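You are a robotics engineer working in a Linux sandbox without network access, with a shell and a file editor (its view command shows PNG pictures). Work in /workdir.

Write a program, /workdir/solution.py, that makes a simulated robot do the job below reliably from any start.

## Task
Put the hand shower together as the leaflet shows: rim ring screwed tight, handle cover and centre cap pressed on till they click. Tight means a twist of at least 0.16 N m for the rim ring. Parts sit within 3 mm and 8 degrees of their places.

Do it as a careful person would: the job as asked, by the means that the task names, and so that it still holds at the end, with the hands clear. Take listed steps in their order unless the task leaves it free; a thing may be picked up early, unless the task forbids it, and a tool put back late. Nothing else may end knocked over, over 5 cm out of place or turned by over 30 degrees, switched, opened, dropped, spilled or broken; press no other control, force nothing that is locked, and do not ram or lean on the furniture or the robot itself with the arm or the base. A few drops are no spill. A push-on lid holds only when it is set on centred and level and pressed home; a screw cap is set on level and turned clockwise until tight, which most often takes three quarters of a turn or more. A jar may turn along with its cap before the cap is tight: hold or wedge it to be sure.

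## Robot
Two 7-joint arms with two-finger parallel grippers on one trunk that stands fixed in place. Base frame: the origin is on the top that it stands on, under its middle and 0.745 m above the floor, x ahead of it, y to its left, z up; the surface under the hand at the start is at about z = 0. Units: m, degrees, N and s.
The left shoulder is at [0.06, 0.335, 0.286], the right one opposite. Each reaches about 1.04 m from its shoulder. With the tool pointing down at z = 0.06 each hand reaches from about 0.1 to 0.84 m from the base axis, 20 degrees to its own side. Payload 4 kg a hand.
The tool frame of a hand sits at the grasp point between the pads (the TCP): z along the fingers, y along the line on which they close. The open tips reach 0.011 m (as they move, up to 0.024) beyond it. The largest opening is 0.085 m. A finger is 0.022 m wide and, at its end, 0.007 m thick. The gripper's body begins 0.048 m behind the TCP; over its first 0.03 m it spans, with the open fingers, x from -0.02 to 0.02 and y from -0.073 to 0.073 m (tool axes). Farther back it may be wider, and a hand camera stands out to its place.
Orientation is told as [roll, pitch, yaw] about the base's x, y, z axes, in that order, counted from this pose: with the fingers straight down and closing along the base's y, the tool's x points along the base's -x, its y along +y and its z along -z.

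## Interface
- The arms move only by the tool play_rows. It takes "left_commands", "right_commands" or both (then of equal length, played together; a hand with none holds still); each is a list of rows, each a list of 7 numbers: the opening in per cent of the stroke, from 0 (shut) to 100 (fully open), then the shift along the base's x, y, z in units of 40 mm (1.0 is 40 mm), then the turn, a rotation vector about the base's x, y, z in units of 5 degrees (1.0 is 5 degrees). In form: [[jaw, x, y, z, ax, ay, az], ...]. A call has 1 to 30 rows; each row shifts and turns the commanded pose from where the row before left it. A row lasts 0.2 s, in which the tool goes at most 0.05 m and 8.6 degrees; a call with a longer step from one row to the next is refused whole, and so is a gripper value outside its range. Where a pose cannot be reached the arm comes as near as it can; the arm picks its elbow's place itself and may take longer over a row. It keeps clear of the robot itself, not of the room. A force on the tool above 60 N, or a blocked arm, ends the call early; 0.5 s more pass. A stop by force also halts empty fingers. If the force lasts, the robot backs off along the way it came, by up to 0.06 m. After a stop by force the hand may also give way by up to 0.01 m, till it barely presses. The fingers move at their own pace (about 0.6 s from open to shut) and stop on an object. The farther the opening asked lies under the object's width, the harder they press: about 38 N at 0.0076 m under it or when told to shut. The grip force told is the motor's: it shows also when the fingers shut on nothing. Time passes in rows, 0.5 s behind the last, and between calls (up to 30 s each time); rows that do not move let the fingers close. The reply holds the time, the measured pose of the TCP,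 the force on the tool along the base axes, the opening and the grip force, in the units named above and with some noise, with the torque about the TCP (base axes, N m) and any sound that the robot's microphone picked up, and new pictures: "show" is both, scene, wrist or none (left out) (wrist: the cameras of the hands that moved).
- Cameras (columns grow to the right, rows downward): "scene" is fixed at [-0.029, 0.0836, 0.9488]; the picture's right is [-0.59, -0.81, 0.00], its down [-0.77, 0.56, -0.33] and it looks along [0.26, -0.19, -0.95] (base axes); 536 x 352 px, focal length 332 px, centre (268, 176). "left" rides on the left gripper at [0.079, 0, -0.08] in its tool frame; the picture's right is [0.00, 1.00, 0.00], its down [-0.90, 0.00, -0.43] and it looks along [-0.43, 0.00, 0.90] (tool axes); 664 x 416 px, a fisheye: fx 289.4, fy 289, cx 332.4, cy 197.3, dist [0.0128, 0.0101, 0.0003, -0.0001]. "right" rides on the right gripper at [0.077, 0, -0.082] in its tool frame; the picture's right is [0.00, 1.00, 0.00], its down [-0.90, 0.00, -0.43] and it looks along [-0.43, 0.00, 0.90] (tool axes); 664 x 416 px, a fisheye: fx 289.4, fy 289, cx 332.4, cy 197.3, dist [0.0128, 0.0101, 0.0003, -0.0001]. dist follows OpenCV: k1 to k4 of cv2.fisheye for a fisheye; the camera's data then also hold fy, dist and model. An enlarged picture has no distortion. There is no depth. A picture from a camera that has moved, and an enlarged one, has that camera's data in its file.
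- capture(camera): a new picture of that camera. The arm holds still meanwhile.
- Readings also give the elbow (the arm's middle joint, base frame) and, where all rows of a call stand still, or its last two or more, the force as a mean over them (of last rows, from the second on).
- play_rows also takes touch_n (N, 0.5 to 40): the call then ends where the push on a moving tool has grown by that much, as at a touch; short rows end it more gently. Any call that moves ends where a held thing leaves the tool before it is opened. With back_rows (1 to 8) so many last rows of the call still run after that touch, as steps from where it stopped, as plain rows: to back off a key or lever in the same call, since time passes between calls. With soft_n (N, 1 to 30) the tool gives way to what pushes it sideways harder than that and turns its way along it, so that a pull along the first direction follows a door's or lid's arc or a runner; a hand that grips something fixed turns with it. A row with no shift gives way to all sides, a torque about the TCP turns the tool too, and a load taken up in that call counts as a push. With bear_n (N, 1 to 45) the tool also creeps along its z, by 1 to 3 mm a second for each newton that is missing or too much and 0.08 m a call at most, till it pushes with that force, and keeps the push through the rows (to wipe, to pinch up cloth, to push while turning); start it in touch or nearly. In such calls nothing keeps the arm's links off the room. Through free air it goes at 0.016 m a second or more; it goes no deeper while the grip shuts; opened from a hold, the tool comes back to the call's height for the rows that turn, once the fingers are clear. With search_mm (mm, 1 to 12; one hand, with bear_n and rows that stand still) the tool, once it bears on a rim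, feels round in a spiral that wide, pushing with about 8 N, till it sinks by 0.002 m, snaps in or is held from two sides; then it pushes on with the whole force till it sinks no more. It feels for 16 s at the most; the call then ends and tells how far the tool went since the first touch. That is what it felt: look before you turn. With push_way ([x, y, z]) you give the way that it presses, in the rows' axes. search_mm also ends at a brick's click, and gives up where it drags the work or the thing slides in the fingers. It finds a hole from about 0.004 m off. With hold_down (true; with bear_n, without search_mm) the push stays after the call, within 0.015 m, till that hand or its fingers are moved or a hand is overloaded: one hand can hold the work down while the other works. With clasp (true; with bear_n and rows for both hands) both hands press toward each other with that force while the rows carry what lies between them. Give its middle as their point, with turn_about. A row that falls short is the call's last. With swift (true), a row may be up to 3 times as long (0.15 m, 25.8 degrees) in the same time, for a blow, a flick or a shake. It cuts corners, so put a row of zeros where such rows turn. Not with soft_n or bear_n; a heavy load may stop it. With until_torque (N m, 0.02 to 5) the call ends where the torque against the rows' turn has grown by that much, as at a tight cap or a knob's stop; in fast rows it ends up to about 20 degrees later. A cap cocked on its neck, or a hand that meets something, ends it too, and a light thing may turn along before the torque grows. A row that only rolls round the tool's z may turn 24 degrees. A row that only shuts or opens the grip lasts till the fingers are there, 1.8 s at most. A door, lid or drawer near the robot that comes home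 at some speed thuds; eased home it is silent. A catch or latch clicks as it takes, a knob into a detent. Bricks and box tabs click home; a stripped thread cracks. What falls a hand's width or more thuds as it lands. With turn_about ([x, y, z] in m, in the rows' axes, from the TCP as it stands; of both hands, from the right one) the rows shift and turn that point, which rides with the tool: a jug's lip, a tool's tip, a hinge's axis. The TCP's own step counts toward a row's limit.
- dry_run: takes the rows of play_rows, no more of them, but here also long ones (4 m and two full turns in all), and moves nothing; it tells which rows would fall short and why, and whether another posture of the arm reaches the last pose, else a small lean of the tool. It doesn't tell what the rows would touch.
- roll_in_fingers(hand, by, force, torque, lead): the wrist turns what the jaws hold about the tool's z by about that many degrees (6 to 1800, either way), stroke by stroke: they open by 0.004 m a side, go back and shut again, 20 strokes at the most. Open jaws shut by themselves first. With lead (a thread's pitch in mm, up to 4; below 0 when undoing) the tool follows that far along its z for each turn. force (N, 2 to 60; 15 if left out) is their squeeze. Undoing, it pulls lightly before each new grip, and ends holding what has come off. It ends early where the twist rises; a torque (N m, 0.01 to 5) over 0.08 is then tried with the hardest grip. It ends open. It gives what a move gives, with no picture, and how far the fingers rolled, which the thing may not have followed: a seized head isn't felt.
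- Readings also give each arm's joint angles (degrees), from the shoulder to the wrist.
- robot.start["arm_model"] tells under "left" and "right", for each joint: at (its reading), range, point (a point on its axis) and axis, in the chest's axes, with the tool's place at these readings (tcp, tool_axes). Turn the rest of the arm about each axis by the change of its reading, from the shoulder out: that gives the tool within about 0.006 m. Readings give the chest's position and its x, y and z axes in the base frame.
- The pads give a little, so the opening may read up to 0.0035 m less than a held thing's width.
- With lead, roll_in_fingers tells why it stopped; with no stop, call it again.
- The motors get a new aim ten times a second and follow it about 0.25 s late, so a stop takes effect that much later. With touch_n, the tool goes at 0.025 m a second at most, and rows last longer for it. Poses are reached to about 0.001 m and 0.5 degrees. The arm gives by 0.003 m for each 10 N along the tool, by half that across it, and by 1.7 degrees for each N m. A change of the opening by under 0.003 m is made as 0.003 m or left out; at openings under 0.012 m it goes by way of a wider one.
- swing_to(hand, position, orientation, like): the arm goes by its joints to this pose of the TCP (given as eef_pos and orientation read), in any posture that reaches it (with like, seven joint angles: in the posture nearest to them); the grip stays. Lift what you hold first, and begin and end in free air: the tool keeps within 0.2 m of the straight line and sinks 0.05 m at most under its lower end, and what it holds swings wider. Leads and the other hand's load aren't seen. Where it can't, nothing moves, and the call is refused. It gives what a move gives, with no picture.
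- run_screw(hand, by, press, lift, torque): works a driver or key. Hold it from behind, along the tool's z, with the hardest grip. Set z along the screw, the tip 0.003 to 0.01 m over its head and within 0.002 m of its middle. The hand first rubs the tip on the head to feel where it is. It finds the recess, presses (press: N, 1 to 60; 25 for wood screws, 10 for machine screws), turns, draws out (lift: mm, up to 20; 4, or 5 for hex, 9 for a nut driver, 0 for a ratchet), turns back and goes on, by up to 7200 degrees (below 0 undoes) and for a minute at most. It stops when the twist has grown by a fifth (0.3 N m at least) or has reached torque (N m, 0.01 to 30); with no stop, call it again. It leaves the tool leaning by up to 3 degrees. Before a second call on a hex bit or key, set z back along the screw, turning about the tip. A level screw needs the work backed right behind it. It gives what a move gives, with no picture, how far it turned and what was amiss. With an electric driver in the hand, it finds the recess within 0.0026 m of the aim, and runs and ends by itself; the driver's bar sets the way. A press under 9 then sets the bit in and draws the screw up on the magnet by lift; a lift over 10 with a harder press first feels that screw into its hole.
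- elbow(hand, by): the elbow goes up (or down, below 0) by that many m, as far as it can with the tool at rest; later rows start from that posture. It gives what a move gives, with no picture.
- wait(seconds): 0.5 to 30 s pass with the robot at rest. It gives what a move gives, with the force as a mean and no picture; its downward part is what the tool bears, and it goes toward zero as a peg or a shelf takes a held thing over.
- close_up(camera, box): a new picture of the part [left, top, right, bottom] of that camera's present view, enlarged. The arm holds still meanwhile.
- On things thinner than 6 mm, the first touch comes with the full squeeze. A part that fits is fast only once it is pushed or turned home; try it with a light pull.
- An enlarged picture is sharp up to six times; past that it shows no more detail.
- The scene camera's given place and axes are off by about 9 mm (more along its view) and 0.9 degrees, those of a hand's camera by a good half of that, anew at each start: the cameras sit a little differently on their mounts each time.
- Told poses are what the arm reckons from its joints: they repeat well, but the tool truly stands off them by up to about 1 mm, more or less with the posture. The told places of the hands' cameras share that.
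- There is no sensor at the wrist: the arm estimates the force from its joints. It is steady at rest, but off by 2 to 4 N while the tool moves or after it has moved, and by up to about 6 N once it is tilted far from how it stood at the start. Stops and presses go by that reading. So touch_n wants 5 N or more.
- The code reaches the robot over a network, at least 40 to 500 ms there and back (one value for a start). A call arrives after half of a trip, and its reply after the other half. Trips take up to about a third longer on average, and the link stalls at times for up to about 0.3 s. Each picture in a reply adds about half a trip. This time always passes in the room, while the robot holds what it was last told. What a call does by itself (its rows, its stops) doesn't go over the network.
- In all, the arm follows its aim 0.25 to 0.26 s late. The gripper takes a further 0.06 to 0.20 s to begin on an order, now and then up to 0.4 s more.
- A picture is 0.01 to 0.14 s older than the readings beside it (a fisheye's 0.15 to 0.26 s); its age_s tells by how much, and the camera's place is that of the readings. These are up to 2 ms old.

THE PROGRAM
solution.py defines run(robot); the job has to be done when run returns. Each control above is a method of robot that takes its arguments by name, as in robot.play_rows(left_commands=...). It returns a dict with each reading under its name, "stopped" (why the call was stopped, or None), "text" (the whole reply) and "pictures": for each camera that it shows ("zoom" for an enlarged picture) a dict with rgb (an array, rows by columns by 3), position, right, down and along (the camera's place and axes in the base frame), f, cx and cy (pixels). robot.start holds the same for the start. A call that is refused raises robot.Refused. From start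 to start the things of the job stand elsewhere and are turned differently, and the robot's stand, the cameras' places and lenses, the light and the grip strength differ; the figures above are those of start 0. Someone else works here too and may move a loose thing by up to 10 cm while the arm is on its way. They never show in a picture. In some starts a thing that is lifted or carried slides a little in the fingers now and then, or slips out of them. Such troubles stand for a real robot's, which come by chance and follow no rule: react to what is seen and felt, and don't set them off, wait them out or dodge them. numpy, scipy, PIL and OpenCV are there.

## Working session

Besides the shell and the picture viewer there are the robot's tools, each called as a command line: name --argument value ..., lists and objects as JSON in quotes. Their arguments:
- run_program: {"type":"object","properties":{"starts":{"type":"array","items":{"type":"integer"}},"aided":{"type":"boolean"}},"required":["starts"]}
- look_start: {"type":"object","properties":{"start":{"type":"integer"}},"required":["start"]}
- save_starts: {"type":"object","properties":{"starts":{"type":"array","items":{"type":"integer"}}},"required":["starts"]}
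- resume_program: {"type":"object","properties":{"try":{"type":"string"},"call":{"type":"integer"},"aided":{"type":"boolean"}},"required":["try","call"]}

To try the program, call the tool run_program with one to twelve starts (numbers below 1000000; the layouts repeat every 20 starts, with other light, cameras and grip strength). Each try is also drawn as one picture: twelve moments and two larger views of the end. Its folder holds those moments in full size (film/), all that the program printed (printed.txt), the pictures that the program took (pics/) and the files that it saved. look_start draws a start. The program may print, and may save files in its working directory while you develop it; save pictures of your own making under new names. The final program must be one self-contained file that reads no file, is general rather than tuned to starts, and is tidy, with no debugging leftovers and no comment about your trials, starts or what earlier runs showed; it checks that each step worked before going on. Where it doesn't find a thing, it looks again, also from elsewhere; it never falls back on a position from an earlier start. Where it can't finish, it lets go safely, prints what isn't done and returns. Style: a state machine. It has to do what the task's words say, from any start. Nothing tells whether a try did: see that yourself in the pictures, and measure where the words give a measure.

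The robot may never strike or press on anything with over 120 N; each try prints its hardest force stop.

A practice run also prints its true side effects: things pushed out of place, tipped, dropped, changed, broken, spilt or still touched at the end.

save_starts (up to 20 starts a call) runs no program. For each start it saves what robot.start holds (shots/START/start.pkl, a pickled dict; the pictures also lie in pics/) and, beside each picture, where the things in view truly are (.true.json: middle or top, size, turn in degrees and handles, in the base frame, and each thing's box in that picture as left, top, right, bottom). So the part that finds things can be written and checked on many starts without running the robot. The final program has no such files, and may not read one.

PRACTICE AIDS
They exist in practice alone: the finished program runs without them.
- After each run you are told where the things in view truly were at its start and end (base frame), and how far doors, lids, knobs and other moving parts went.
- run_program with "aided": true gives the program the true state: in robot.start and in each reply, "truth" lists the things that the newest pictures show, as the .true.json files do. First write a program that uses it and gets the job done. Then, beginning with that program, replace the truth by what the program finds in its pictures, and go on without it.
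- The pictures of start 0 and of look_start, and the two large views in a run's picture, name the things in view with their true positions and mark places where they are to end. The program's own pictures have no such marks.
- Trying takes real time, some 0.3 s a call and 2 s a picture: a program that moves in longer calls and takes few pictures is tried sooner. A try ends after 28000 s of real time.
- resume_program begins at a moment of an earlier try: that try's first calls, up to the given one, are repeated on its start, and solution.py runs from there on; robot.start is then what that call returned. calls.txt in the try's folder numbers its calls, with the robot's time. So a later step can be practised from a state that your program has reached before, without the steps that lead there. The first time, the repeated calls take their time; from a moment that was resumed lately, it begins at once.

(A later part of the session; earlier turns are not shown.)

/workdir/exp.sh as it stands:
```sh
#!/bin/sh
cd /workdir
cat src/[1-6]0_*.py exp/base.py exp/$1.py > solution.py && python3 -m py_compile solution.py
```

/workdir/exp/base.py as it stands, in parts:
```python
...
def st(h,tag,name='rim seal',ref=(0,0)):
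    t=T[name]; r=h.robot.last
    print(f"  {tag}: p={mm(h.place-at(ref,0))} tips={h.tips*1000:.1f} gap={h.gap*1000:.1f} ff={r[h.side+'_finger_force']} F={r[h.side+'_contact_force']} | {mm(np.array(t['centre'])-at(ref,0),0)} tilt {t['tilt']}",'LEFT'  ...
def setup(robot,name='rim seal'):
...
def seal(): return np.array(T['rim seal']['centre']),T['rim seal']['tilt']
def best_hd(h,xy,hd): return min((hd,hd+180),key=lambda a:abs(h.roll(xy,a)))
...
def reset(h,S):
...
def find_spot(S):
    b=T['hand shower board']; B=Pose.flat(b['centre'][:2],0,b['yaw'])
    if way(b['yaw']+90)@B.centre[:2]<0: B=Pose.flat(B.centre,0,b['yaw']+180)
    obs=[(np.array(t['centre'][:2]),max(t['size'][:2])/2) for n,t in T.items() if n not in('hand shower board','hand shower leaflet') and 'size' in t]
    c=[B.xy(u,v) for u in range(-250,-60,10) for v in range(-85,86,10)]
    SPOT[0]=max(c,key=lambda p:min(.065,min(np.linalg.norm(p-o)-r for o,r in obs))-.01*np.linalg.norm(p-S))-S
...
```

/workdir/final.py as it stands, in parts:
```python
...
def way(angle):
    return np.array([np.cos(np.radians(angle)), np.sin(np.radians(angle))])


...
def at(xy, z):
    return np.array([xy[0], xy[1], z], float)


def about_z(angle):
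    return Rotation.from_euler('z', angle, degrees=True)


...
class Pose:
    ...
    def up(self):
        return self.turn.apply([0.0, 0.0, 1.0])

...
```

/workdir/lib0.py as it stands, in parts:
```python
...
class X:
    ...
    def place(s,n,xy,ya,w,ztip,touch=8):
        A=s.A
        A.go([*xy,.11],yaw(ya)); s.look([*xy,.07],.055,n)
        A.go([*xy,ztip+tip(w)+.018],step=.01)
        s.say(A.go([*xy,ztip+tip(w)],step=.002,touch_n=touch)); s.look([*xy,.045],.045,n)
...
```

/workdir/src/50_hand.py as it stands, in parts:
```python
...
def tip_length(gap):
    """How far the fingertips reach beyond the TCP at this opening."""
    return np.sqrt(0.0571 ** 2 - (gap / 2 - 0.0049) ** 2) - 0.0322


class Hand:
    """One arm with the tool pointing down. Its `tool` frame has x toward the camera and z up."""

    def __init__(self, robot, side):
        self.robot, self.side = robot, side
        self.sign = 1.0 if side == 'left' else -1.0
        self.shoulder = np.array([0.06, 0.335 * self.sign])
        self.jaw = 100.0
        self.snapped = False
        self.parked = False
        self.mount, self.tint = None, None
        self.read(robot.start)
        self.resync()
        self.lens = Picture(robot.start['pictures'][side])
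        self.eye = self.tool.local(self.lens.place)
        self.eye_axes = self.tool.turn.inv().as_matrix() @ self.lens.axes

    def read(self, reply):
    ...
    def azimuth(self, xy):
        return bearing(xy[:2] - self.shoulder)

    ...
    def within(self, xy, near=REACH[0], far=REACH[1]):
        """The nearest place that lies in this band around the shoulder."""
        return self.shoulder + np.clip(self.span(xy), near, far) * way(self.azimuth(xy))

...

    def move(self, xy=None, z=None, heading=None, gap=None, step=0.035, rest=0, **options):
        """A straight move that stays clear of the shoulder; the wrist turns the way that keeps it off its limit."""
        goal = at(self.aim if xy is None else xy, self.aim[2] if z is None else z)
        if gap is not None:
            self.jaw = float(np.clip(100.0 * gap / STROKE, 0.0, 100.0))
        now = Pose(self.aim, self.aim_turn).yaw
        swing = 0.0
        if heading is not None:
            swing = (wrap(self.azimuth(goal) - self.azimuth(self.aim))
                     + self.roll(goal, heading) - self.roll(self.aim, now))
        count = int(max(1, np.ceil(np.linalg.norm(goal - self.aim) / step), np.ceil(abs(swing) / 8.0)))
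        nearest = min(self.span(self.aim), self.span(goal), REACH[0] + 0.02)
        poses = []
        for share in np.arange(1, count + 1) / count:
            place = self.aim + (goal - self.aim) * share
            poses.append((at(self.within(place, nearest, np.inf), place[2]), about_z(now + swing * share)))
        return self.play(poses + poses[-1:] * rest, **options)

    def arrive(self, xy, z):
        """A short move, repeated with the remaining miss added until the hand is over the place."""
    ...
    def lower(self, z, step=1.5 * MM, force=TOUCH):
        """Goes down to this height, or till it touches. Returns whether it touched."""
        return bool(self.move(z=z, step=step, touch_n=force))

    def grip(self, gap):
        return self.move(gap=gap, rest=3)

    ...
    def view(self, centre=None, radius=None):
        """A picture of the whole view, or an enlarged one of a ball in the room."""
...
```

View /workdir/v/cap.png

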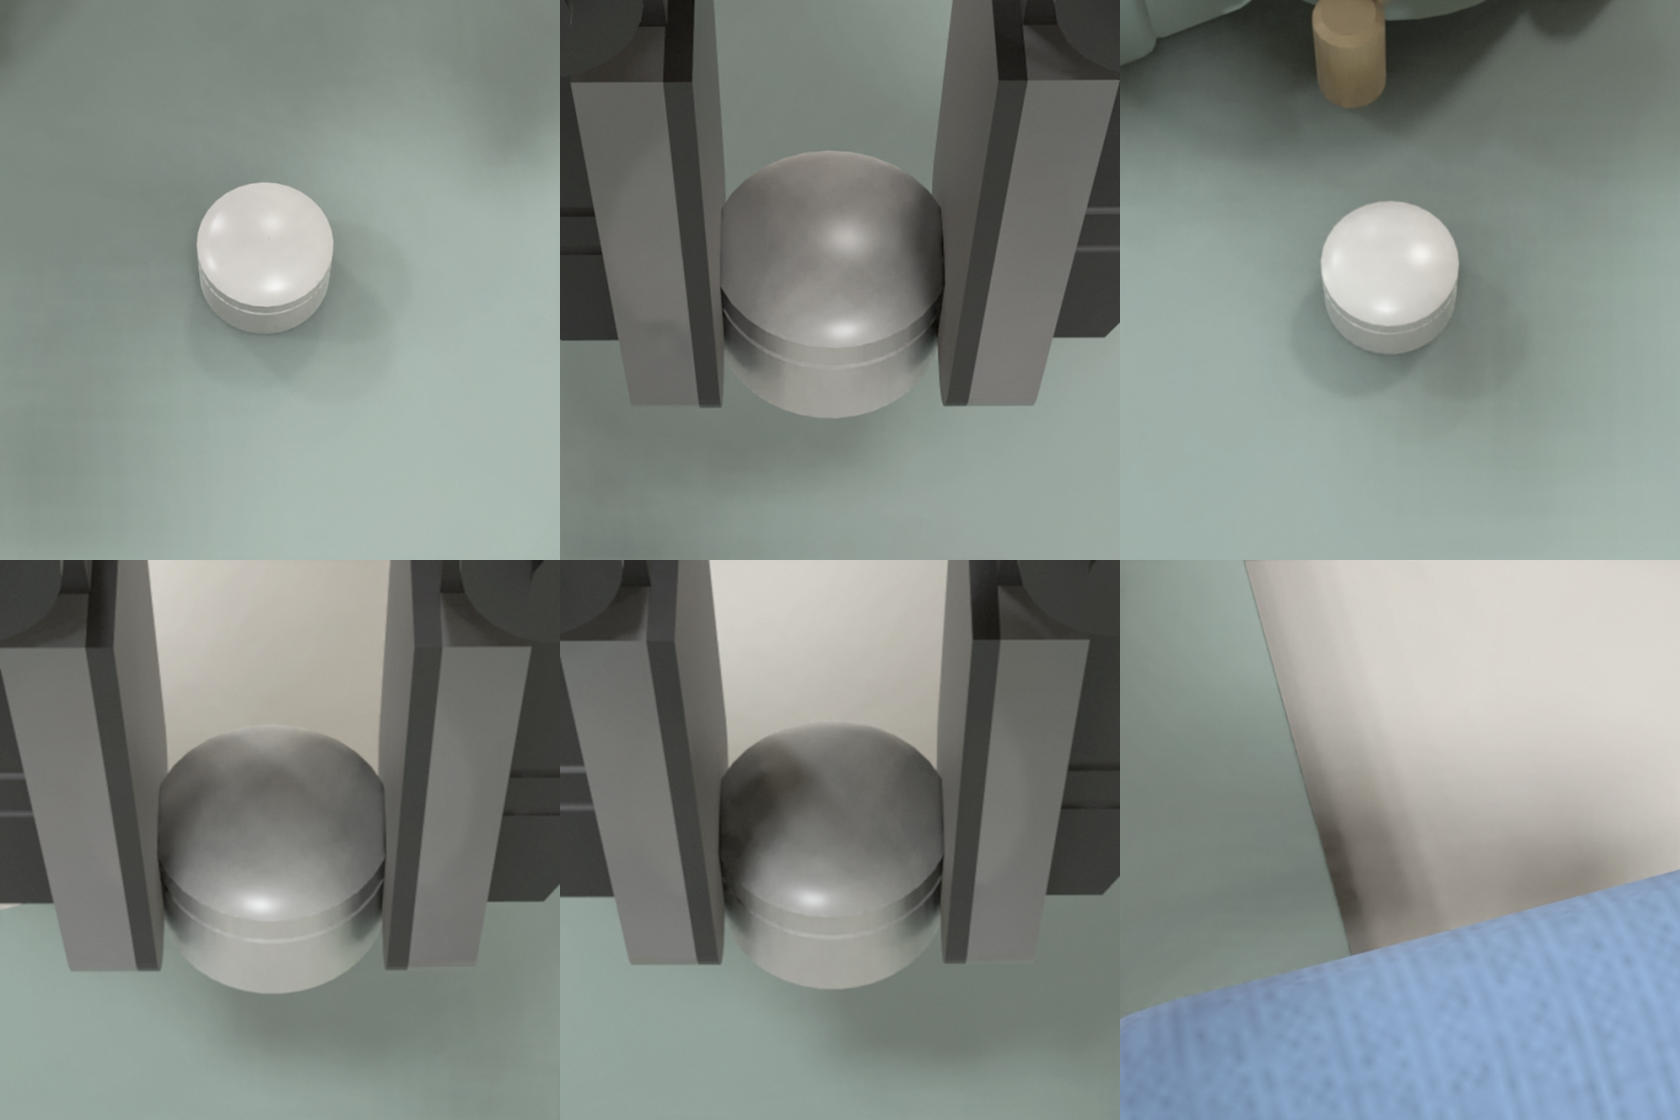

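```bash
cd /workdir && grep -v "stops so far" runs/030_start21/log.txt | grep -v "^\[.*\]       fit" | cut -c1-230 | sed -n 1,140p
```

```text
[15 42s] calibrate bead cartridge -> None | l [325.3, -130.7, 89.0] hd 25 gap 85.2 mount [-3.3, -3.1, 1.9] [-0.03, -0.13, 0.39] TRUE [524.0, -223.0, 20.0] tilt 11 yaw -129.0
[15 42s] find_board bead cartridge -> SURVEY | l [325.3, -130.7, 89.0] hd 25 gap 85.2  TRUE [524.0, -223.0, 20.0] tilt 11 yaw -129.0
[17 48s] survey bead cartridge -> APPROACH | l [333.3, -175.9, 299.2] hd 46 gap 85.2 {'bead c': [525.0, -222.0], 'handle': [553.0, -298.0], 'swirl ': [212.0, 68.0], 'spread': [292.0, -236.0], 'nozzle': [325.0, 15.0], 'rim se': [17
[28 83s] calibrate bead cartridge -> None | r [333.3, -124.4, 90.2] hd 122 gap 85.2 mount [2.2, 3.8, 5.3] [-0.5, -0.06, 0.3] TRUE [524.0, -223.0, 20.0] tilt 11 yaw -129.0
[30 89s] approach bead cartridge -> PICK | r [524.7, -223.1, 105.2] hd 53 gap 85.2 grasp right hd 51 tips 16.5 cost 5.1 TRUE [524.0, -223.0, 20.0] tilt 11 yaw -129.0
[37 101s]       lower from [510.5, -238.9, 57.6] to 41.3: touch=False at [511.1, -239.0, 41.7] tips 17.3
[40 106s] pick bead cartridge -> ALIGN | r [510.8, -239.5, 106.4] hd 51 gap 16.8 held [21.1, 0.0, -21.2] tilt 0.0 yaw 0.0 TRUE [524.0, -223.0, 85.0] tilt 10 yaw -129.0
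[42 109s] find_seat bead cartridge -> None | r [346.7, -147.8, 105.9] hd -44 gap 16.8 seat [396.8, -198.2, 24.5] TRUE [362.0, -162.0, 84.0] tilt 10 yaw 136.0
[43 109s] feel_held bead cartridge -> True | r [346.7, -147.8, 105.9] hd -44 gap 16.8 held [20.7, 0.6, -21.7] tilt 0.1 yaw 0.7 TRUE [362.0, -162.0, 84.0] tilt 10 yaw 136.0
[50 123s]     play_rows {'touch_n': 6.0} -> stopped in row 17 (right hand): the force on the tool changed by as much as was asked; the commanded pose now lies on the row's line, as far along as the tool got
[50 123s]       lower from [382.5, -183.9, 69.3] to 43.2: touch=True at [382.0, -183.4, 46.9] tips 22.1 part z 25.2
[52 126s] insert bead cartridge -> CHECK | r [382.0, -183.7, 106.1] hd -45 gap 26.4  TRUE [395.0, -200.0, 25.0] tilt 1 yaw 135.0
[55 134s]     play_rows {'touch_n': 6.0} -> stopped in row 21 (right hand): the force on the tool changed by as much as was asked; the commanded pose now lies on the row's line, as far along as the tool got
[55 134s]       lower from [396.9, -198.3, 95.0] to 53.7: touch=True at [397.4, -197.9, 56.3] tips 31.6
[55 134s] feel_top bead cartridge -> -1.4 | r [397.4, -197.9, 56.3] hd -45 gap 0.0  TRUE [396.0, -199.0, 25.0] tilt 2 yaw 135.0
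[56 136s] check bead cartridge -> APPROACH | r [396.3, -198.2, 105.4] hd -45 gap 0.0  TRUE [397.0, -198.0, 25.0] tilt 15 yaw 135.0
[58 139s] approach handle cover -> PICK | r [553.4, -297.4, 104.7] hd 38 gap 85.2 grasp right hd 40 tips 15.0 cost 0.7 TRUE [552.0, -299.0, 19.0] tilt 0 yaw -141.0
[65 151s]       lower from [552.4, -299.3, 55.3] to 39.3: touch=False at [552.8, -299.3, 38.9] tips 15.4
[68 156s] pick handle cover -> ALIGN | r [552.8, -299.3, 105.9] hd 40 gap 26.0 held [-0.2, -0.0, -20.7] tilt 0.0 yaw 0.0 TRUE [552.0, -299.0, 85.0] tilt 0 yaw -140.0
[70 159s] find_seat handle cover -> None | r [346.3, -147.7, 105.0] hd -45 gap 26.0 seat [397.1, -198.4, 30.0] TRUE [346.0, -147.0, 84.0] tilt 0 yaw 135.0
[71 159s] feel_held handle cover -> True | r [346.3, -147.7, 105.0] hd -45 gap 26.0 held [-0.5, 0.5, -20.9] tilt 0.1 yaw 0.1 TRUE [346.0, -147.0, 85.0] tilt 0 yaw 135.0
[74 167s]     play_rows {'touch_n': 6.0} -> stopped in row 12 (right hand): the force on the tool changed by as much as was asked; the commanded pose now lies on the row's line, as far along as the tool got
[74 167s]       lower from [396.9, -199.1, 65.9] to 47.9: touch=True at [397.4, -198.6, 51.8] tips 27.5 part z 30.9
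[76 171s] insert handle cover -> PRESS | r [397.3, -199.3, 105.5] hd -45 gap 35.6  TRUE [397.0, -198.0, 31.0] tilt 0 yaw 135.0
[83 183s]     play_rows {'touch_n': 6.0} -> stopped in row 19 (right hand): the force on the tool changed by as much as was asked; the commanded pose now lies on the row's line, as far along as the tool got
[83 183s]       lower from [397.7, -198.1, 94.5] to 57.7: touch=True at [397.6, -198.4, 62.0] tips 37.3
[83 183s] feel_top handle cover -> 0.3 | r [397.6, -198.4, 62.0] hd -45 gap 0.0  TRUE [397.0, -198.0, 31.0] tilt 0 yaw 135.0
[87 190s]     play_rows {} -> heard: snap
[88 191s] press handle cover -> CHECK | r [397.5, -198.5, 105.7] hd -45 gap 0.0  TRUE [397.0, -199.0, 30.0] tilt 0 yaw 135.0
[95 204s]       lower from [396.8, -198.1, 94.5] to 57.7: touch=False at [397.2, -198.9, 60.7] tips 36.0
[95 204s] feel_top handle cover -> -1.0 | r [397.2, -198.9, 60.7] hd -45 gap 0.0  TRUE [397.0, -199.0, 30.0] tilt 0 yaw 135.0
[96 205s] check handle cover -> APPROACH | r [397.4, -199.0, 106.4] hd -45 gap 0.0  TRUE [397.0, -199.0, 30.0] tilt 0 yaw 135.0
[98 208s] approach swirl wheel -> PICK | r [212.2, 68.5, 105.8] hd 30 gap 85.2 grasp right hd 60 tips 14.8 cost 0.1 TRUE [210.0, 67.0, 16.0] tilt 0 yaw 165.0
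[105 220s]       lower from [211.1, 66.8, 52.5] to 36.8: touch=False at [210.1, 66.6, 37.5] tips 17.3
[108 225s] pick swirl wheel -> ALIGN | r [210.7, 67.2, 106.4] hd 60 gap 46.4 held [0.6, 0.0, -22.0] tilt 0.0 yaw 0.0 TRUE [211.0, 67.0, 85.0] tilt 0 yaw 165.0
[110 228s] find_seat swirl wheel -> None | r [300.5, -177.2, 105.5] hd 60 gap 46.4 seat [329.1, -130.5, 22.0] TRUE [301.0, -177.0, 84.0] tilt 0 yaw 165.0
[111 228s] feel_held swirl wheel -> True | r [300.5, -177.2, 105.5] hd 60 gap 46.4 held [0.5, -0.2, -22.6] tilt 0.1 yaw -0.0 TRUE [301.0, -177.0, 83.0] tilt 0 yaw 165.0
[118 241s]     play_rows {'touch_n': 6.0} -> stopped in row 16 (right hand): the force on the tool changed by as much as was asked; the commanded pose now lies on the row's line, as far along as the tool got
[118 241s]       lower from [329.2, -130.8, 84.3] to 54.1: touch=True at [329.4, -130.5, 65.7] tips 43.8 part z 43.1
[120 244s] insert swirl wheel -> CHECK | r [329.2, -130.5, 104.7] hd 60 gap 56.0  TRUE [330.0, -130.0, 22.0] tilt 0 yaw 165.0
[127 257s]     play_rows {'touch_n': 6.0} -> stopped in row 24 (right hand): the force on the tool changed by as much as was asked; the commanded pose now lies on the row's line, as far along as the tool got
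[127 257s]       lower from [329.1, -130.9, 94.5] to 46.9: touch=True at [329.4, -131.1, 50.2] tips 25.3
[127 257s] feel_top swirl wheel -> -0.7 | r [329.4, -131.1, 50.2] hd 60 gap 12.8  TRUE [329.0, -131.0, 22.0] tilt 0 yaw 165.0
[128 259s] check swirl wheel -> APPROACH | r [329.0, -130.7, 105.3] hd 60 gap 12.8  TRUE [329.0, -130.0, 22.0] tilt 0 yaw 165.0
[130 261s] approach spreader plate -> PICK | r [291.1, -235.6, 104.6] hd 40 gap 84.8 grasp right hd 30 tips 14.8 cost 1.8 TRUE [289.0, -238.0, 16.0] tilt 0 yaw 139.0
[137 272s]       lower from [290.4, -237.8, 51.8] to 36.8: touch=False at [289.6, -237.8, 36.6] tips 16.3
[140 277s] pick spreader plate -> ALIGN | r [289.7, -237.6, 105.5] hd 30 gap 46.4 held [0.2, -0.0, -21.1] tilt 0.0 yaw 0.0 TRUE [289.0, -238.0, 85.0] tilt 1 yaw 139.0
[142 279s] find_seat spreader plate -> None | r [280.7, -157.1, 104.9] hd 30 gap 46.4 seat [329.4, -130.2, 30.0] TRUE [280.0, -158.0, 84.0] tilt 1 yaw 139.0
[143 279s] feel_held spreader plate -> True | r [280.7, -157.1, 104.9] hd 30 gap 46.4 held [-0.1, -0.1, -21.3] tilt 0.1 yaw -0.0 TRUE [280.0, -158.0, 84.0] tilt 1 yaw 139.0
[150 292s]     play_rows {'touch_n': 6.0} -> stopped in row 14 (right hand): the force on the tool changed by as much as was asked; the commanded pose now lies on the row's line, as far along as the tool got
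[150 292s]       lower from [330.0, -129.9, 82.3] to 52.8: touch=True at [330.0, -130.1, 65.4] tips 43.5 part z 44.1
[152 295s] insert spreader plate -> CHECK | r [329.7, -130.6, 105.3] hd 30 gap 56.0  TRUE [329.0, -130.0, 30.0] tilt 0 yaw 140.0
[159 308s]     play_rows {'touch_n': 6.0} -> stopped in row 20 (right hand): the force on the tool changed by as much as was asked; the commanded pose now lies on the row's line, as far along as the tool got
[159 308s]       lower from [329.5, -130.7, 95.0] to 54.9: touch=True at [330.5, -130.3, 58.1] tips 33.2
[159 308s] feel_top spreader plate -> -0.8 | r [330.5, -130.3, 58.1] hd 30 gap 12.8  TRUE [329.0, -130.0, 30.0] tilt 0 yaw 140.0
[160 310s] check spreader plate -> APPROACH | r [329.8, -130.9, 105.4] hd 30 gap 12.8  TRUE [329.0, -131.0, 30.0] tilt 0 yaw 140.0
[162 312s] approach nozzle plate -> PICK | r [323.7, 16.3, 104.9] hd -20 gap 85.2 grasp right hd 350 tips 15.0 cost 0.9 TRUE [323.0, 13.0, 18.0] tilt 0 yaw -60.0
[169 324s]       lower from [324.3, 12.7, 51.6] to 37.0: touch=False at [324.4, 13.1, 36.3] tips 16.1
[172 329s] pick nozzle plate -> ALIGN | r [324.3, 13.3, 105.0] hd -10 gap 46.0 held [-0.5, -0.0, -18.5] tilt 0.0 yaw 0.0 TRUE [323.0, 14.0, 87.0] tilt 0 yaw -60.0
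[174 331s] find_seat nozzle plate -> None | r [274.2, -121.3, 104.7] hd -8 gap 46.0 seat [329.5, -130.4, 40.0] TRUE [273.0, -121.0, 86.0] tilt 0 yaw -58.0
[175 331s] feel_held nozzle plate -> True | r [274.2, -121.3, 104.7] hd -8 gap 46.0 held [-1.3, 0.5, -19.3] tilt 0.2 yaw 0.0 TRUE [273.0, -121.0, 86.0] tilt 0 yaw -58.0
[182 342s]     play_rows {'touch_n': 6.0} -> stopped in row 7 (right hand): the force on the tool changed by as much as was asked; the commanded pose now lies on the row's line, as far along as the tool got
[182 342s]       lower from [331.2, -130.4, 82.1] to 56.3: touch=True at [331.0, -130.3, 76.4] tips 54.4 part z 57.1
[183 345s]     play_rows {'bear_n': 10.0, 'search_mm': 3.0} -> the right tool went since the first touch: [0.0, 0.0, -0.0105] | stopped in row 3 (right hand): it sank and bears again, or is held from two sides; the commanded pose 
[185 348s] insert nozzle plate -> CHECK | r [330.8, -130.6, 105.5] hd -8 gap 56.0  TRUE [330.0, -130.0, 40.0] tilt 0 yaw -59.0
[192 359s]     play_rows {'touch_n': 6.0} -> stopped in row 14 (right hand): the force on the tool changed by as much as was asked; the commanded pose now lies on the row's line, as far along as the tool got
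[192 359s]       lower from [328.8, -130.5, 94.8] to 66.8: touch=True at [329.6, -130.5, 70.3] tips 45.5
[192 359s] feel_top nozzle plate -> -0.5 | r [329.6, -130.5, 70.3] hd -8 gap 16.0  TRUE [330.0, -130.0, 40.0] tilt 0 yaw -59.0
[193 361s] check nozzle plate -> APPROACH | r [328.9, -131.1, 104.9] hd -8 gap 16.0  TRUE [330.0, -130.0, 40.0] tilt 0 yaw -59.0
[195 363s] approach rim seal -> LOOSEN | r [178.6, -12.7, 104.4] hd 45 gap 85.2 grasp right hd 60 tips 22.0 cost 0.0 TRUE [177.0, -14.0, 22.0] tilt 0 yaw -45.0
[198 370s]       lower from [211.5, -33.9, 55.9] to 44.2: touch=False at [211.8, -33.7, 42.9] tips 18.2
[201 374s] loosen rim seal -> PICK | r [205.0, -29.7, 63.9] hd 60 gap 0.0  TRUE [176.0, -14.0, 22.0] tilt 0 yaw -44.0
[208 385s]     play_rows {'touch_n': 6.0} -> stopped in row 10 (right hand): the force on the tool changed by as much as was asked; the commanded pose now lies on the row's line, as far along as the tool got
[208 385s]       lower from [197.4, -25.4, 61.8] to 43.8: touch=True at [197.1, -25.1, 46.6] tips 21.8
[209 387s] pick rim seal -> !! the fingers did not close on it | r [197.2, -24.8, 47.8] hd 60 gap 0.0  TRUE [177.0, -13.0, 22.0] tilt 0 yaw -46.0
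[211 391s] recover rim seal -> APPROACH | r [196.9, -25.9, 105.7] hd 60 gap 10.0  TRUE [182.0, -19.0, 21.0] tilt 14 yaw -47.0
[215 395s] approach rim seal -> PICK | r [224.2, -31.0, 115.1] hd 90 gap 84.8 grasp right hd 45 tips 24.0 cost 0.5 TRUE [182.0, -19.0, 21.0] tilt 14 yaw -47.0
[222 409s]       lower from [162.9, -0.5, 65.7] to 45.9: touch=False at [163.8, 0.4, 46.6] tips 21.8
[225 414s] pick rim seal -> SET_ASIDE | r [163.5, 0.0, 105.9] hd 45 gap 4.4 held [-0.1, -27.1, -26.4] tilt 13.2 yaw -44.3 TRUE [183.0, -19.0, 85.0] tilt 5 yaw -47.0
[228 422s]     play_rows {'touch_n': 6.0} -> stopped in row 18 (right hand): the force on the tool changed by as much as was asked; the commanded pose now lies on the row's line, as far along as the tool got
[228 422s]       lower from [262.6, 69.7, 69.2] to 33.8: touch=True at [262.7, 69.7, 36.0] tips 11.2 part z 9.6
[230 426s] set_aside rim seal -> APPROACH | r [262.0, 69.4, 105.7] hd -15 gap 16.0  TRUE [256.0, 44.0, 14.0] tilt 0 yaw -106.0
[232 428s] approach rim seal -> PICK | r [254.8, 43.5, 104.7] hd 30 gap 85.2 grasp right hd 45 tips 11.7 cost 0.0 TRUE [256.0, 44.0, 14.0] tilt 0 yaw -106.0
[239 441s]     play_rows {'touch_n': 6.0} -> stopped in row 12 (right hand): the force on the tool changed by as much as was asked; the commanded pose now lies on the row's line, as far along as the tool got
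[239 441s]       lower from [275.8, 24.8, 57.2] to 33.5: touch=True at [275.6, 24.5, 36.2] tips 11.4
[242 446s] pick rim seal -> ALIGN | r [275.4, 24.8, 105.0] hd 45 gap 4.4 held [0.0, 27.1, -22.1] tilt 0.0 yaw 0.0 TRUE [256.0, 45.0, 83.0] tilt 0 yaw -109.0
[244 448s] find_seat rim seal -> None | r [291.0, -168.9, 104.6] hd 45 gap 4.4 seat [329.4, -129.8, 34.0] TRUE [272.0, -149.0, 83.0] tilt 0 yaw -109.0
[245 448s] feel_held rim seal -> True | r [291.0, -168.9, 104.6] hd 45 gap 4.4 held [1.0, 27.6, -22.3] tilt 0.2 yaw 0.0 TRUE [272.0, -149.0, 83.0] tilt 0 yaw -109.0
[252 459s]     play_rows {'touch_n': 6.0} -> stopped in row 7 (right hand): the force on the tool changed by as much as was asked; the commanded pose now lies on the row's line, as far along as the tool got
[252 459s]       lower from [347.5, -150.4, 75.3] to 53.3: touch=True at [347.5, -150.6, 69.9] tips 45.1 part z 47.6
[254 463s] insert rim seal -> CHECK | r [347.8, -150.9, 104.4] hd 45 gap 14.0  TRUE [329.0, -130.0, 34.0] tilt 0 yaw -110.0
[254 463s] check rim seal -> CHECK_SEAL | r [347.8, -150.9, 104.4] hd 45 gap 14.0  TRUE [329.0, -130.0, 34.0] tilt 0 yaw -110.0
[256 464s] check_seal rim seal -> APPROACH | r [287.2, -171.7, 104.6] hd 45 gap 84.8  TRUE [329.0, -130.0, 34.0] tilt 0 yaw -110.0
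[258 467s] approach rim ring -> PICK | r [375.0, -304.0, 104.5] hd 20 gap 84.8 grasp right hd 10 tips 15.5 cost 0.0 TRUE [374.0, -303.0, 19.0] tilt 0 yaw 79.0
[265 478s]       lower from [374.1, -302.6, 48.1] to 34.6: touch=False at [373.8, -303.8, 34.0] tips 17.3
[268 483s] pick rim ring -> ALIGN | r [373.8, -303.6, 104.3] hd 10 gap 59.6 held [-0.1, 0.0, -15.6] tilt 0.0 yaw 0.0 TRUE [374.0, -304.0, 89.0] tilt 0 yaw 79.0
[269 485s]     play_rows {} -> stopped in row 5 (right hand): the held thing left the tool; the commanded pose is now the measured one
[269 485s] find_seat rim ring -> !! it slipped out of the fingers | r [304.0, -187.4, 104.6] hd 10 gap 0.0 seat [329.4, -129.8, 43.0] TRUE [326.0, -224.0, 19.0] tilt 0 yaw 74.0
[271 488s] recover rim ring -> APPROACH | r [304.0, -187.5, 104.5] hd 10 gap 10.0  TRUE [326.0, -224.0, 19.0] tilt 0 yaw 74.0
[271 488s] approach rim ring -> SURVEY | r [304.0, -187.5, 104.5] hd 10 gap 10.0 grasp right hd 10 tips 15.5 cost 0.0 TRUE [326.0, -224.0, 19.0] tilt 0 yaw 74.0
[273 490s] survey rim ring -> APPROACH | r [332.9, -176.5, 300.3] hd 45 gap 85.2 {'rim ri': [326.0, -224.0], 'centre': [493.0, -165.0]} TRUE [326.0, -224.0, 19.0] tilt 0 yaw 74.0
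[275 494s] approach rim ring -> PICK | r [324.7, -224.4, 105.3] hd 40 gap 85.2 grasp right hd 40 tips 15.5 cost 0.0 TRUE [326.0, -224.0, 19.0] tilt 0 yaw 74.0
[282 505s]       lower from [326.5, -223.5, 48.4] to 34.6: touch=False at [326.2, -223.9, 33.8] tips 17.2
[285 510s] pick rim ring -> ALIGN | r [326.2, -223.7, 105.3] hd 40 gap 60.0 held [0.1, 0.0, -15.6] tilt 0.0 yaw 0.0 TRUE [326.0, -224.0, 90.0] tilt 0 yaw 74.0
[287 512s] find_seat rim ring -> None | r [286.6, -165.3, 104.4] hd 40 gap 60.0 seat [329.7, -129.8, 43.0] TRUE [286.0, -166.0, 89.0] tilt 0 yaw 74.0
[288 512s] feel_held rim ring -> True | r [286.6, -165.3, 104.4] hd 40 gap 60.0 held [0.3, -0.1, -15.5] tilt 0.1 yaw -0.0 TRUE [286.0, -166.0, 89.0] tilt 0 yaw 74.0
[295 524s]     play_rows {'touch_n': 6.0} -> stopped in row 9 (right hand): the force on the tool changed by as much as was asked; the commanded pose now lies on the row's line, as far along as the tool got
[295 524s]       lower from [330.3, -130.4, 70.5] to 55.5: touch=True at [329.7, -130.8, 62.0] tips 42.9 part z 46.5
[295 524s] insert rim ring -> TIGHTEN | r [329.7, -130.8, 62.0] hd 40 gap 60.0  TRUE [329.0, -131.0, 47.0] tilt 0 yaw 74.0
[296 582s]     roll_in_fingers {'hand': 'right', 'by': 1080.0, 'force': 25.0, 'torque': 0.4, 'lead': 2.0} -> fingers rolled: 706.0 | strokes: 6 | stopped: the twist at the wrist rose to the torque asked for
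[297 594s]     roll_in_fingers {'hand': 'right', 'by': 1080.0, 'force': 25.0, 'torque': 0.4, 'lead': 2.0} -> fingers rolled: 2.0 | strokes: 2 | stopped: the twist at the wrist rose to the torque asked for
[298 596s] tighten rim ring -> CHECK | r [328.5, -129.8, 105.1] hd -87 gap 73.6  TRUE [329.0, -131.0, 43.0] tilt 0 yaw 74.0
[305 609s]     play_rows {'touch_n': 6.0} -> stopped in row 13 (right hand): the force on the tool changed by as much as was asked; the commanded pose now lies on the row's line, as far along as the tool got
[305 609s]       lower from [330.2, -129.2, 92.7] to 67.9: touch=True at [330.2, -129.5, 71.2] tips 48.7
[305 609s] feel_top rim ring -> -0.7 | r [330.2, -129.5, 71.2] hd -8 gap 42.8  TRUE [329.0, -131.0, 43.0] tilt 0 yaw 74.0
[306 610s] check rim ring -> APPROACH | r [330.2, -129.6, 105.3] hd -8 gap 42.8  TRUE [329.0, -131.0, 43.0] tilt 0 yaw 74.0
[308 612s] approach centre cap -> PICK | r [492.9, -165.4, 104.9] hd -10 gap 84.8 grasp right hd 350 tips 15.0 cost 0.4 TRUE [491.0, -166.0, 18.0] tilt 0 yaw 2.0
[315 624s]       lower from [492.0, -166.1, 55.6] to 39.8: touch=False at [492.1, -166.0, 39.7] tips 15.5
[318 629s] pick centre cap -> ALIGN | r [492.4, -165.3, 105.1] hd -10 gap 17.6 held [-0.6, 0.0, -21.7] tilt 0.0 yaw 0.0 TRUE [492.0, -165.0, 84.0] tilt 0 yaw 2.0
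[320 632s] find_seat centre cap -> None | r [275.6, -122.2, 104.9] hd -8 gap 17.6 seat [329.6, -130.7, 53.0] TRUE [275.0, -122.0, 83.0] tilt 0 yaw 4.0
[321 632s] feel_held centre cap -> True | r [275.6, -122.2, 104.9] hd -8 gap 17.6 held [-3.9, 0.5, -28.2] tilt 2.0 yaw -0.0 TRUE [275.0, -122.0, 83.0] tilt 0 yaw 4.0
[328 644s]     play_rows {'touch_n': 6.0} -> stopped in row 9 (right hand): the force on the tool changed by as much as was asked; the commanded pose now lies on the row's line, as far along as the tool got
[328 644s]       lower from [333.0, -131.4, 91.5] to 78.2: touch=True at [333.3, -131.0, 81.4] tips 56.6 part z 53.2
[330 647s] insert centre cap -> PRESS | r [332.7, -131.6, 104.9] hd -8 gap 27.6  TRUE [340.0, -130.0, 55.0] tilt 85 yaw 5.0
[337 656s]     play_rows {'touch_n': 6.0} -> stopped in row 6 (right hand): the force on the tool changed by as much as was asked; the commanded pose now lies on the row's line, as far along as the tool got
[337 656s]       lower from [329.7, -130.3, 94.4] to 79.7: touch=True at [330.0, -130.0, 86.9] tips 62.2
[338 658s]     play_rows {'touch_n': 12.0} -> stopped in row 4 (right hand): the force on the tool changed by as much as was asked; the commanded pose now lies on the row's line, as far along as the tool got
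[338 658s]       lower from [330.0, -130.0, 86.9] to 79.7: touch=True at [329.7, -130.0, 86.7] tips 62.0
[338 658s] feel_top centre cap -> 3.0 | r [329.7, -130.0, 86.7] hd -8 gap 0.0  TRUE [340.0, -130.0, 55.0] tilt 85 yaw -2.0
[350 676s] press centre cap -> !! it does not click | r [329.9, -130.4, 104.4] hd -8 gap 0.0  TRUE [342.0, -124.0, 55.0] tilt 90 yaw -85.0
[352 678s] recover centre cap -> APPROACH | r [329.8, -130.4, 104.3] hd -8 gap 10.0  TRUE [342.0, -124.0, 55.0] tilt 90 yaw -85.0
[352 678s] approach centre cap -> SURVEY | r [329.8, -130.4, 104.3] hd -8 gap 10.0 grasp right hd 350 tips 15.0 cost 0.4 TRUE [342.0, -124.0, 55.0] tilt 90 yaw -85.0
[354 681s] survey centre cap -> APPROACH | r [333.4, -177.0, 299.6] hd 45 gap 84.8 {'centre': [655.0, -239.0]} TRUE [342.0, -124.0, 55.0] tilt 90 yaw -85.0
[358 688s] approach centre cap -> !! it is not where it was seen | r [602.2, -245.9, 115.2] hd -60 gap 84.8 grasp right hd 350 tips 15.0 cost 0.4 TRUE [342.0, -124.0, 55.0] tilt 90 yaw -85.0
[359 690s] recover centre cap -> APPROACH | r [602.3, -245.9, 115.1] hd -60 gap 84.8  TRUE [342.0, -124.0, 55.0] tilt 90 yaw -85.0
[359 690s] approach centre cap -> SURVEY | r [602.3, -245.9, 115.1] hd -60 gap 84.8 grasp right hd 350 tips 15.0 cost 0.4 TRUE [342.0, -124.0, 55.0] tilt 90 yaw -85.0
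[361 695s] survey centre cap -> APPROACH | r [333.0, -175.9, 300.0] hd 46 gap 84.8 {'centre': [645.0, -228.0]} TRUE [342.0, -124.0, 55.0] tilt 90 yaw -85.0
[365 702s] approach centre cap -> !! it is not where it was seen | r [592.5, -216.5, 114.2] hd -80 gap 84.8 grasp right hd 350 tips 15.0 cost 0.4 TRUE [342.0, -124.0, 55.0] tilt 90 yaw -85.0
[366 705s] recover centre cap -> APPROACH | r [592.7, -216.5, 114.1] hd -80 gap 84.8  TRUE [342.0, -124.0, 55.0] tilt 90 yaw -85.0
[366 705s] approach centre cap -> SURVEY | r [592.7, -216.5, 114.1] hd -80 gap 84.8 grasp right hd 350 tips 15.0 cost 0.4 TRUE [342.0, -124.0, 55.0] tilt 90 yaw -85.0
```

```bash
cd /workdir && python3 - <<'E'
import re
p='src/50_hand.py'; s=open(p).read()
s=s.replace('''    """One arm with the tool pointing down. Its `tool` frame has x toward the camera and z up."""''','''    """One arm with the tool pointing down. Its `tool` frame has x toward the camera and z up; it can lean about x."""''')
s=s.replace('''        self.jaw = 100.0
        self.snapped''','''        self.jaw, self.lean = 100.0, 0.0
        self.snapped''')
s=s.replace('''    def move(self, xy=None, z=None, heading=None, gap=None, step=0.035, rest=0, **options):''','''    def move(self, xy=None, z=None, heading=None, gap=None, lean=None, step=0.035, rest=0, **options):''')
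s=s.replace('''        now = Pose(self.aim, self.aim_turn).yaw
        swing = 0.0
''','''        if lean is not None:
            self.lean = lean
        now, _, leaning = self.aim_turn.as_euler('ZYX', degrees=True)
        swing, tip = 0.0, self.lean - leaning
''')
s=s.replace('''np.ceil(abs(swing) / 8.0)))''','''np.ceil(np.hypot(swing, tip) / 8.0)))''')
s=s.replace('''            poses.append((at(self.within(place, nearest, np.inf), place[2]), about_z(now + swing * share)))''','''            turn = Rotation.from_euler('ZX', [now + swing * share, leaning + tip * share], degrees=True) if False else \\
                Rotation.from_euler('ZYX', [now + swing * share, 0.0, leaning + tip * share], degrees=True)
            poses.append((at(self.within(place, nearest, np.inf), place[2]), turn))''')
s=s.replace('''Rotation.from_euler('ZX', [now + swing * share, leaning + tip * share], degrees=True) if False else \\
                ''','')
open(p,'w').write(s)
E
cat > exp/e3.py <<'E'
def lean_pinch(h,S,ang,t,gap=.011,err=0.,look=False):
    c,_=seal()
    hd=best_hd(h,c[:2],ang+90); side=np.sign(way(hd+90)@way(ang))  # outward is +y*side
    lean=-side*t
    R=Rotation.from_euler('ZYX',[hd,0,lean],degrees=True)
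    wall=at(c[:2]+(.0271+err)*way(ang),.022)
    tcp=wall+R.apply([0,0,tip_length(.0045)-.0015])
    h.move(z=.085); h.move(tcp[:2],.085,hd,gap=gap,lean=lean); h.arrive(tcp[:2],tcp[2]+.012)
    touched=h.lower(tcp[2]-.005,.0015); st(h,f'lean {t} down touch={touched} dz={(h.place[2]-tcp[2])*1000:.1f}',ref=S)
    h.grip(0.); st(h,'shut',ref=S)
    if look: h.view(c,.045)
    h.move(z=h.aim[2]+.03,step=.01,rest=1); st(h,'lifted',ref=S)
    h.move(lean=0.,z=.09,rest=2); st(h,'upright',ref=S)
    if look: h.view(seal()[0],.045)
    ok=h.gap>.002
    if ok:
        c,tilt=seal(); xy=h.place[:2]+S-c[:2]; h.move(xy); h.arrive(xy,.06); h.lower(.04); h.grip(.014); h.move(z=.08,rest=1)
    return ok
def run(robot):
    robot,h=setup(robot)
    S=seal()[0][:2].copy(); find_spot(S)
    az=h.azimuth(S)
    for k,(t,a,err) in enumerate([(25,90,0),(35,-90,0),(15,90,0),(25,-90,.001),(35,90,-.001),(25,60,0)]):
        if not reset(h,S): print('no reset'); break
        print('==',t,a,err)
        print('RESULT',lean_pinch(h,S,az+a,t,err=err,look=k<1))
E
./exp.sh e3; sed -n '/def move/,/def arrive/p' src/50_hand.py
```

```text
    def move(self, xy=None, z=None, heading=None, gap=None, lean=None, step=0.035, rest=0, **options):
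        """A straight move that stays clear of the shoulder; the wrist turns the way that keeps it off its limit."""
        goal = at(self.aim if xy is None else xy, self.aim[2] if z is None else z)
        if gap is not None:
            self.jaw = float(np.clip(100.0 * gap / STROKE, 0.0, 100.0))
        if lean is not None:
            self.lean = lean
        now, _, leaning = self.aim_turn.as_euler('ZYX', degrees=True)
        swing, tip = 0.0, self.lean - leaning
        if heading is not None:
            swing = (wrap(self.azimuth(goal) - self.azimuth(self.aim))
                     + self.roll(goal, heading) - self.roll(self.aim, now))
        count = int(max(1, np.ceil(np.linalg.norm(goal - self.aim) / step), np.ceil(np.hypot(swing, tip) / 8.0)))
        nearest = min(self.span(self.aim), self.span(goal), REACH[0] + 0.02)
        poses = []
        for share in np.arange(1, count + 1) / count:
            place = self.aim + (goal - self.aim) * share
            turn = Rotation.from_euler('ZYX', [now + swing * share, 0.0, leaning + tip * share], degrees=True)
            poses.append((at(self.within(place, nearest, np.inf), place[2]), turn))
        return self.play(poses + poses[-1:] * rest, **options)

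    def arrive(self, xy, z):
```

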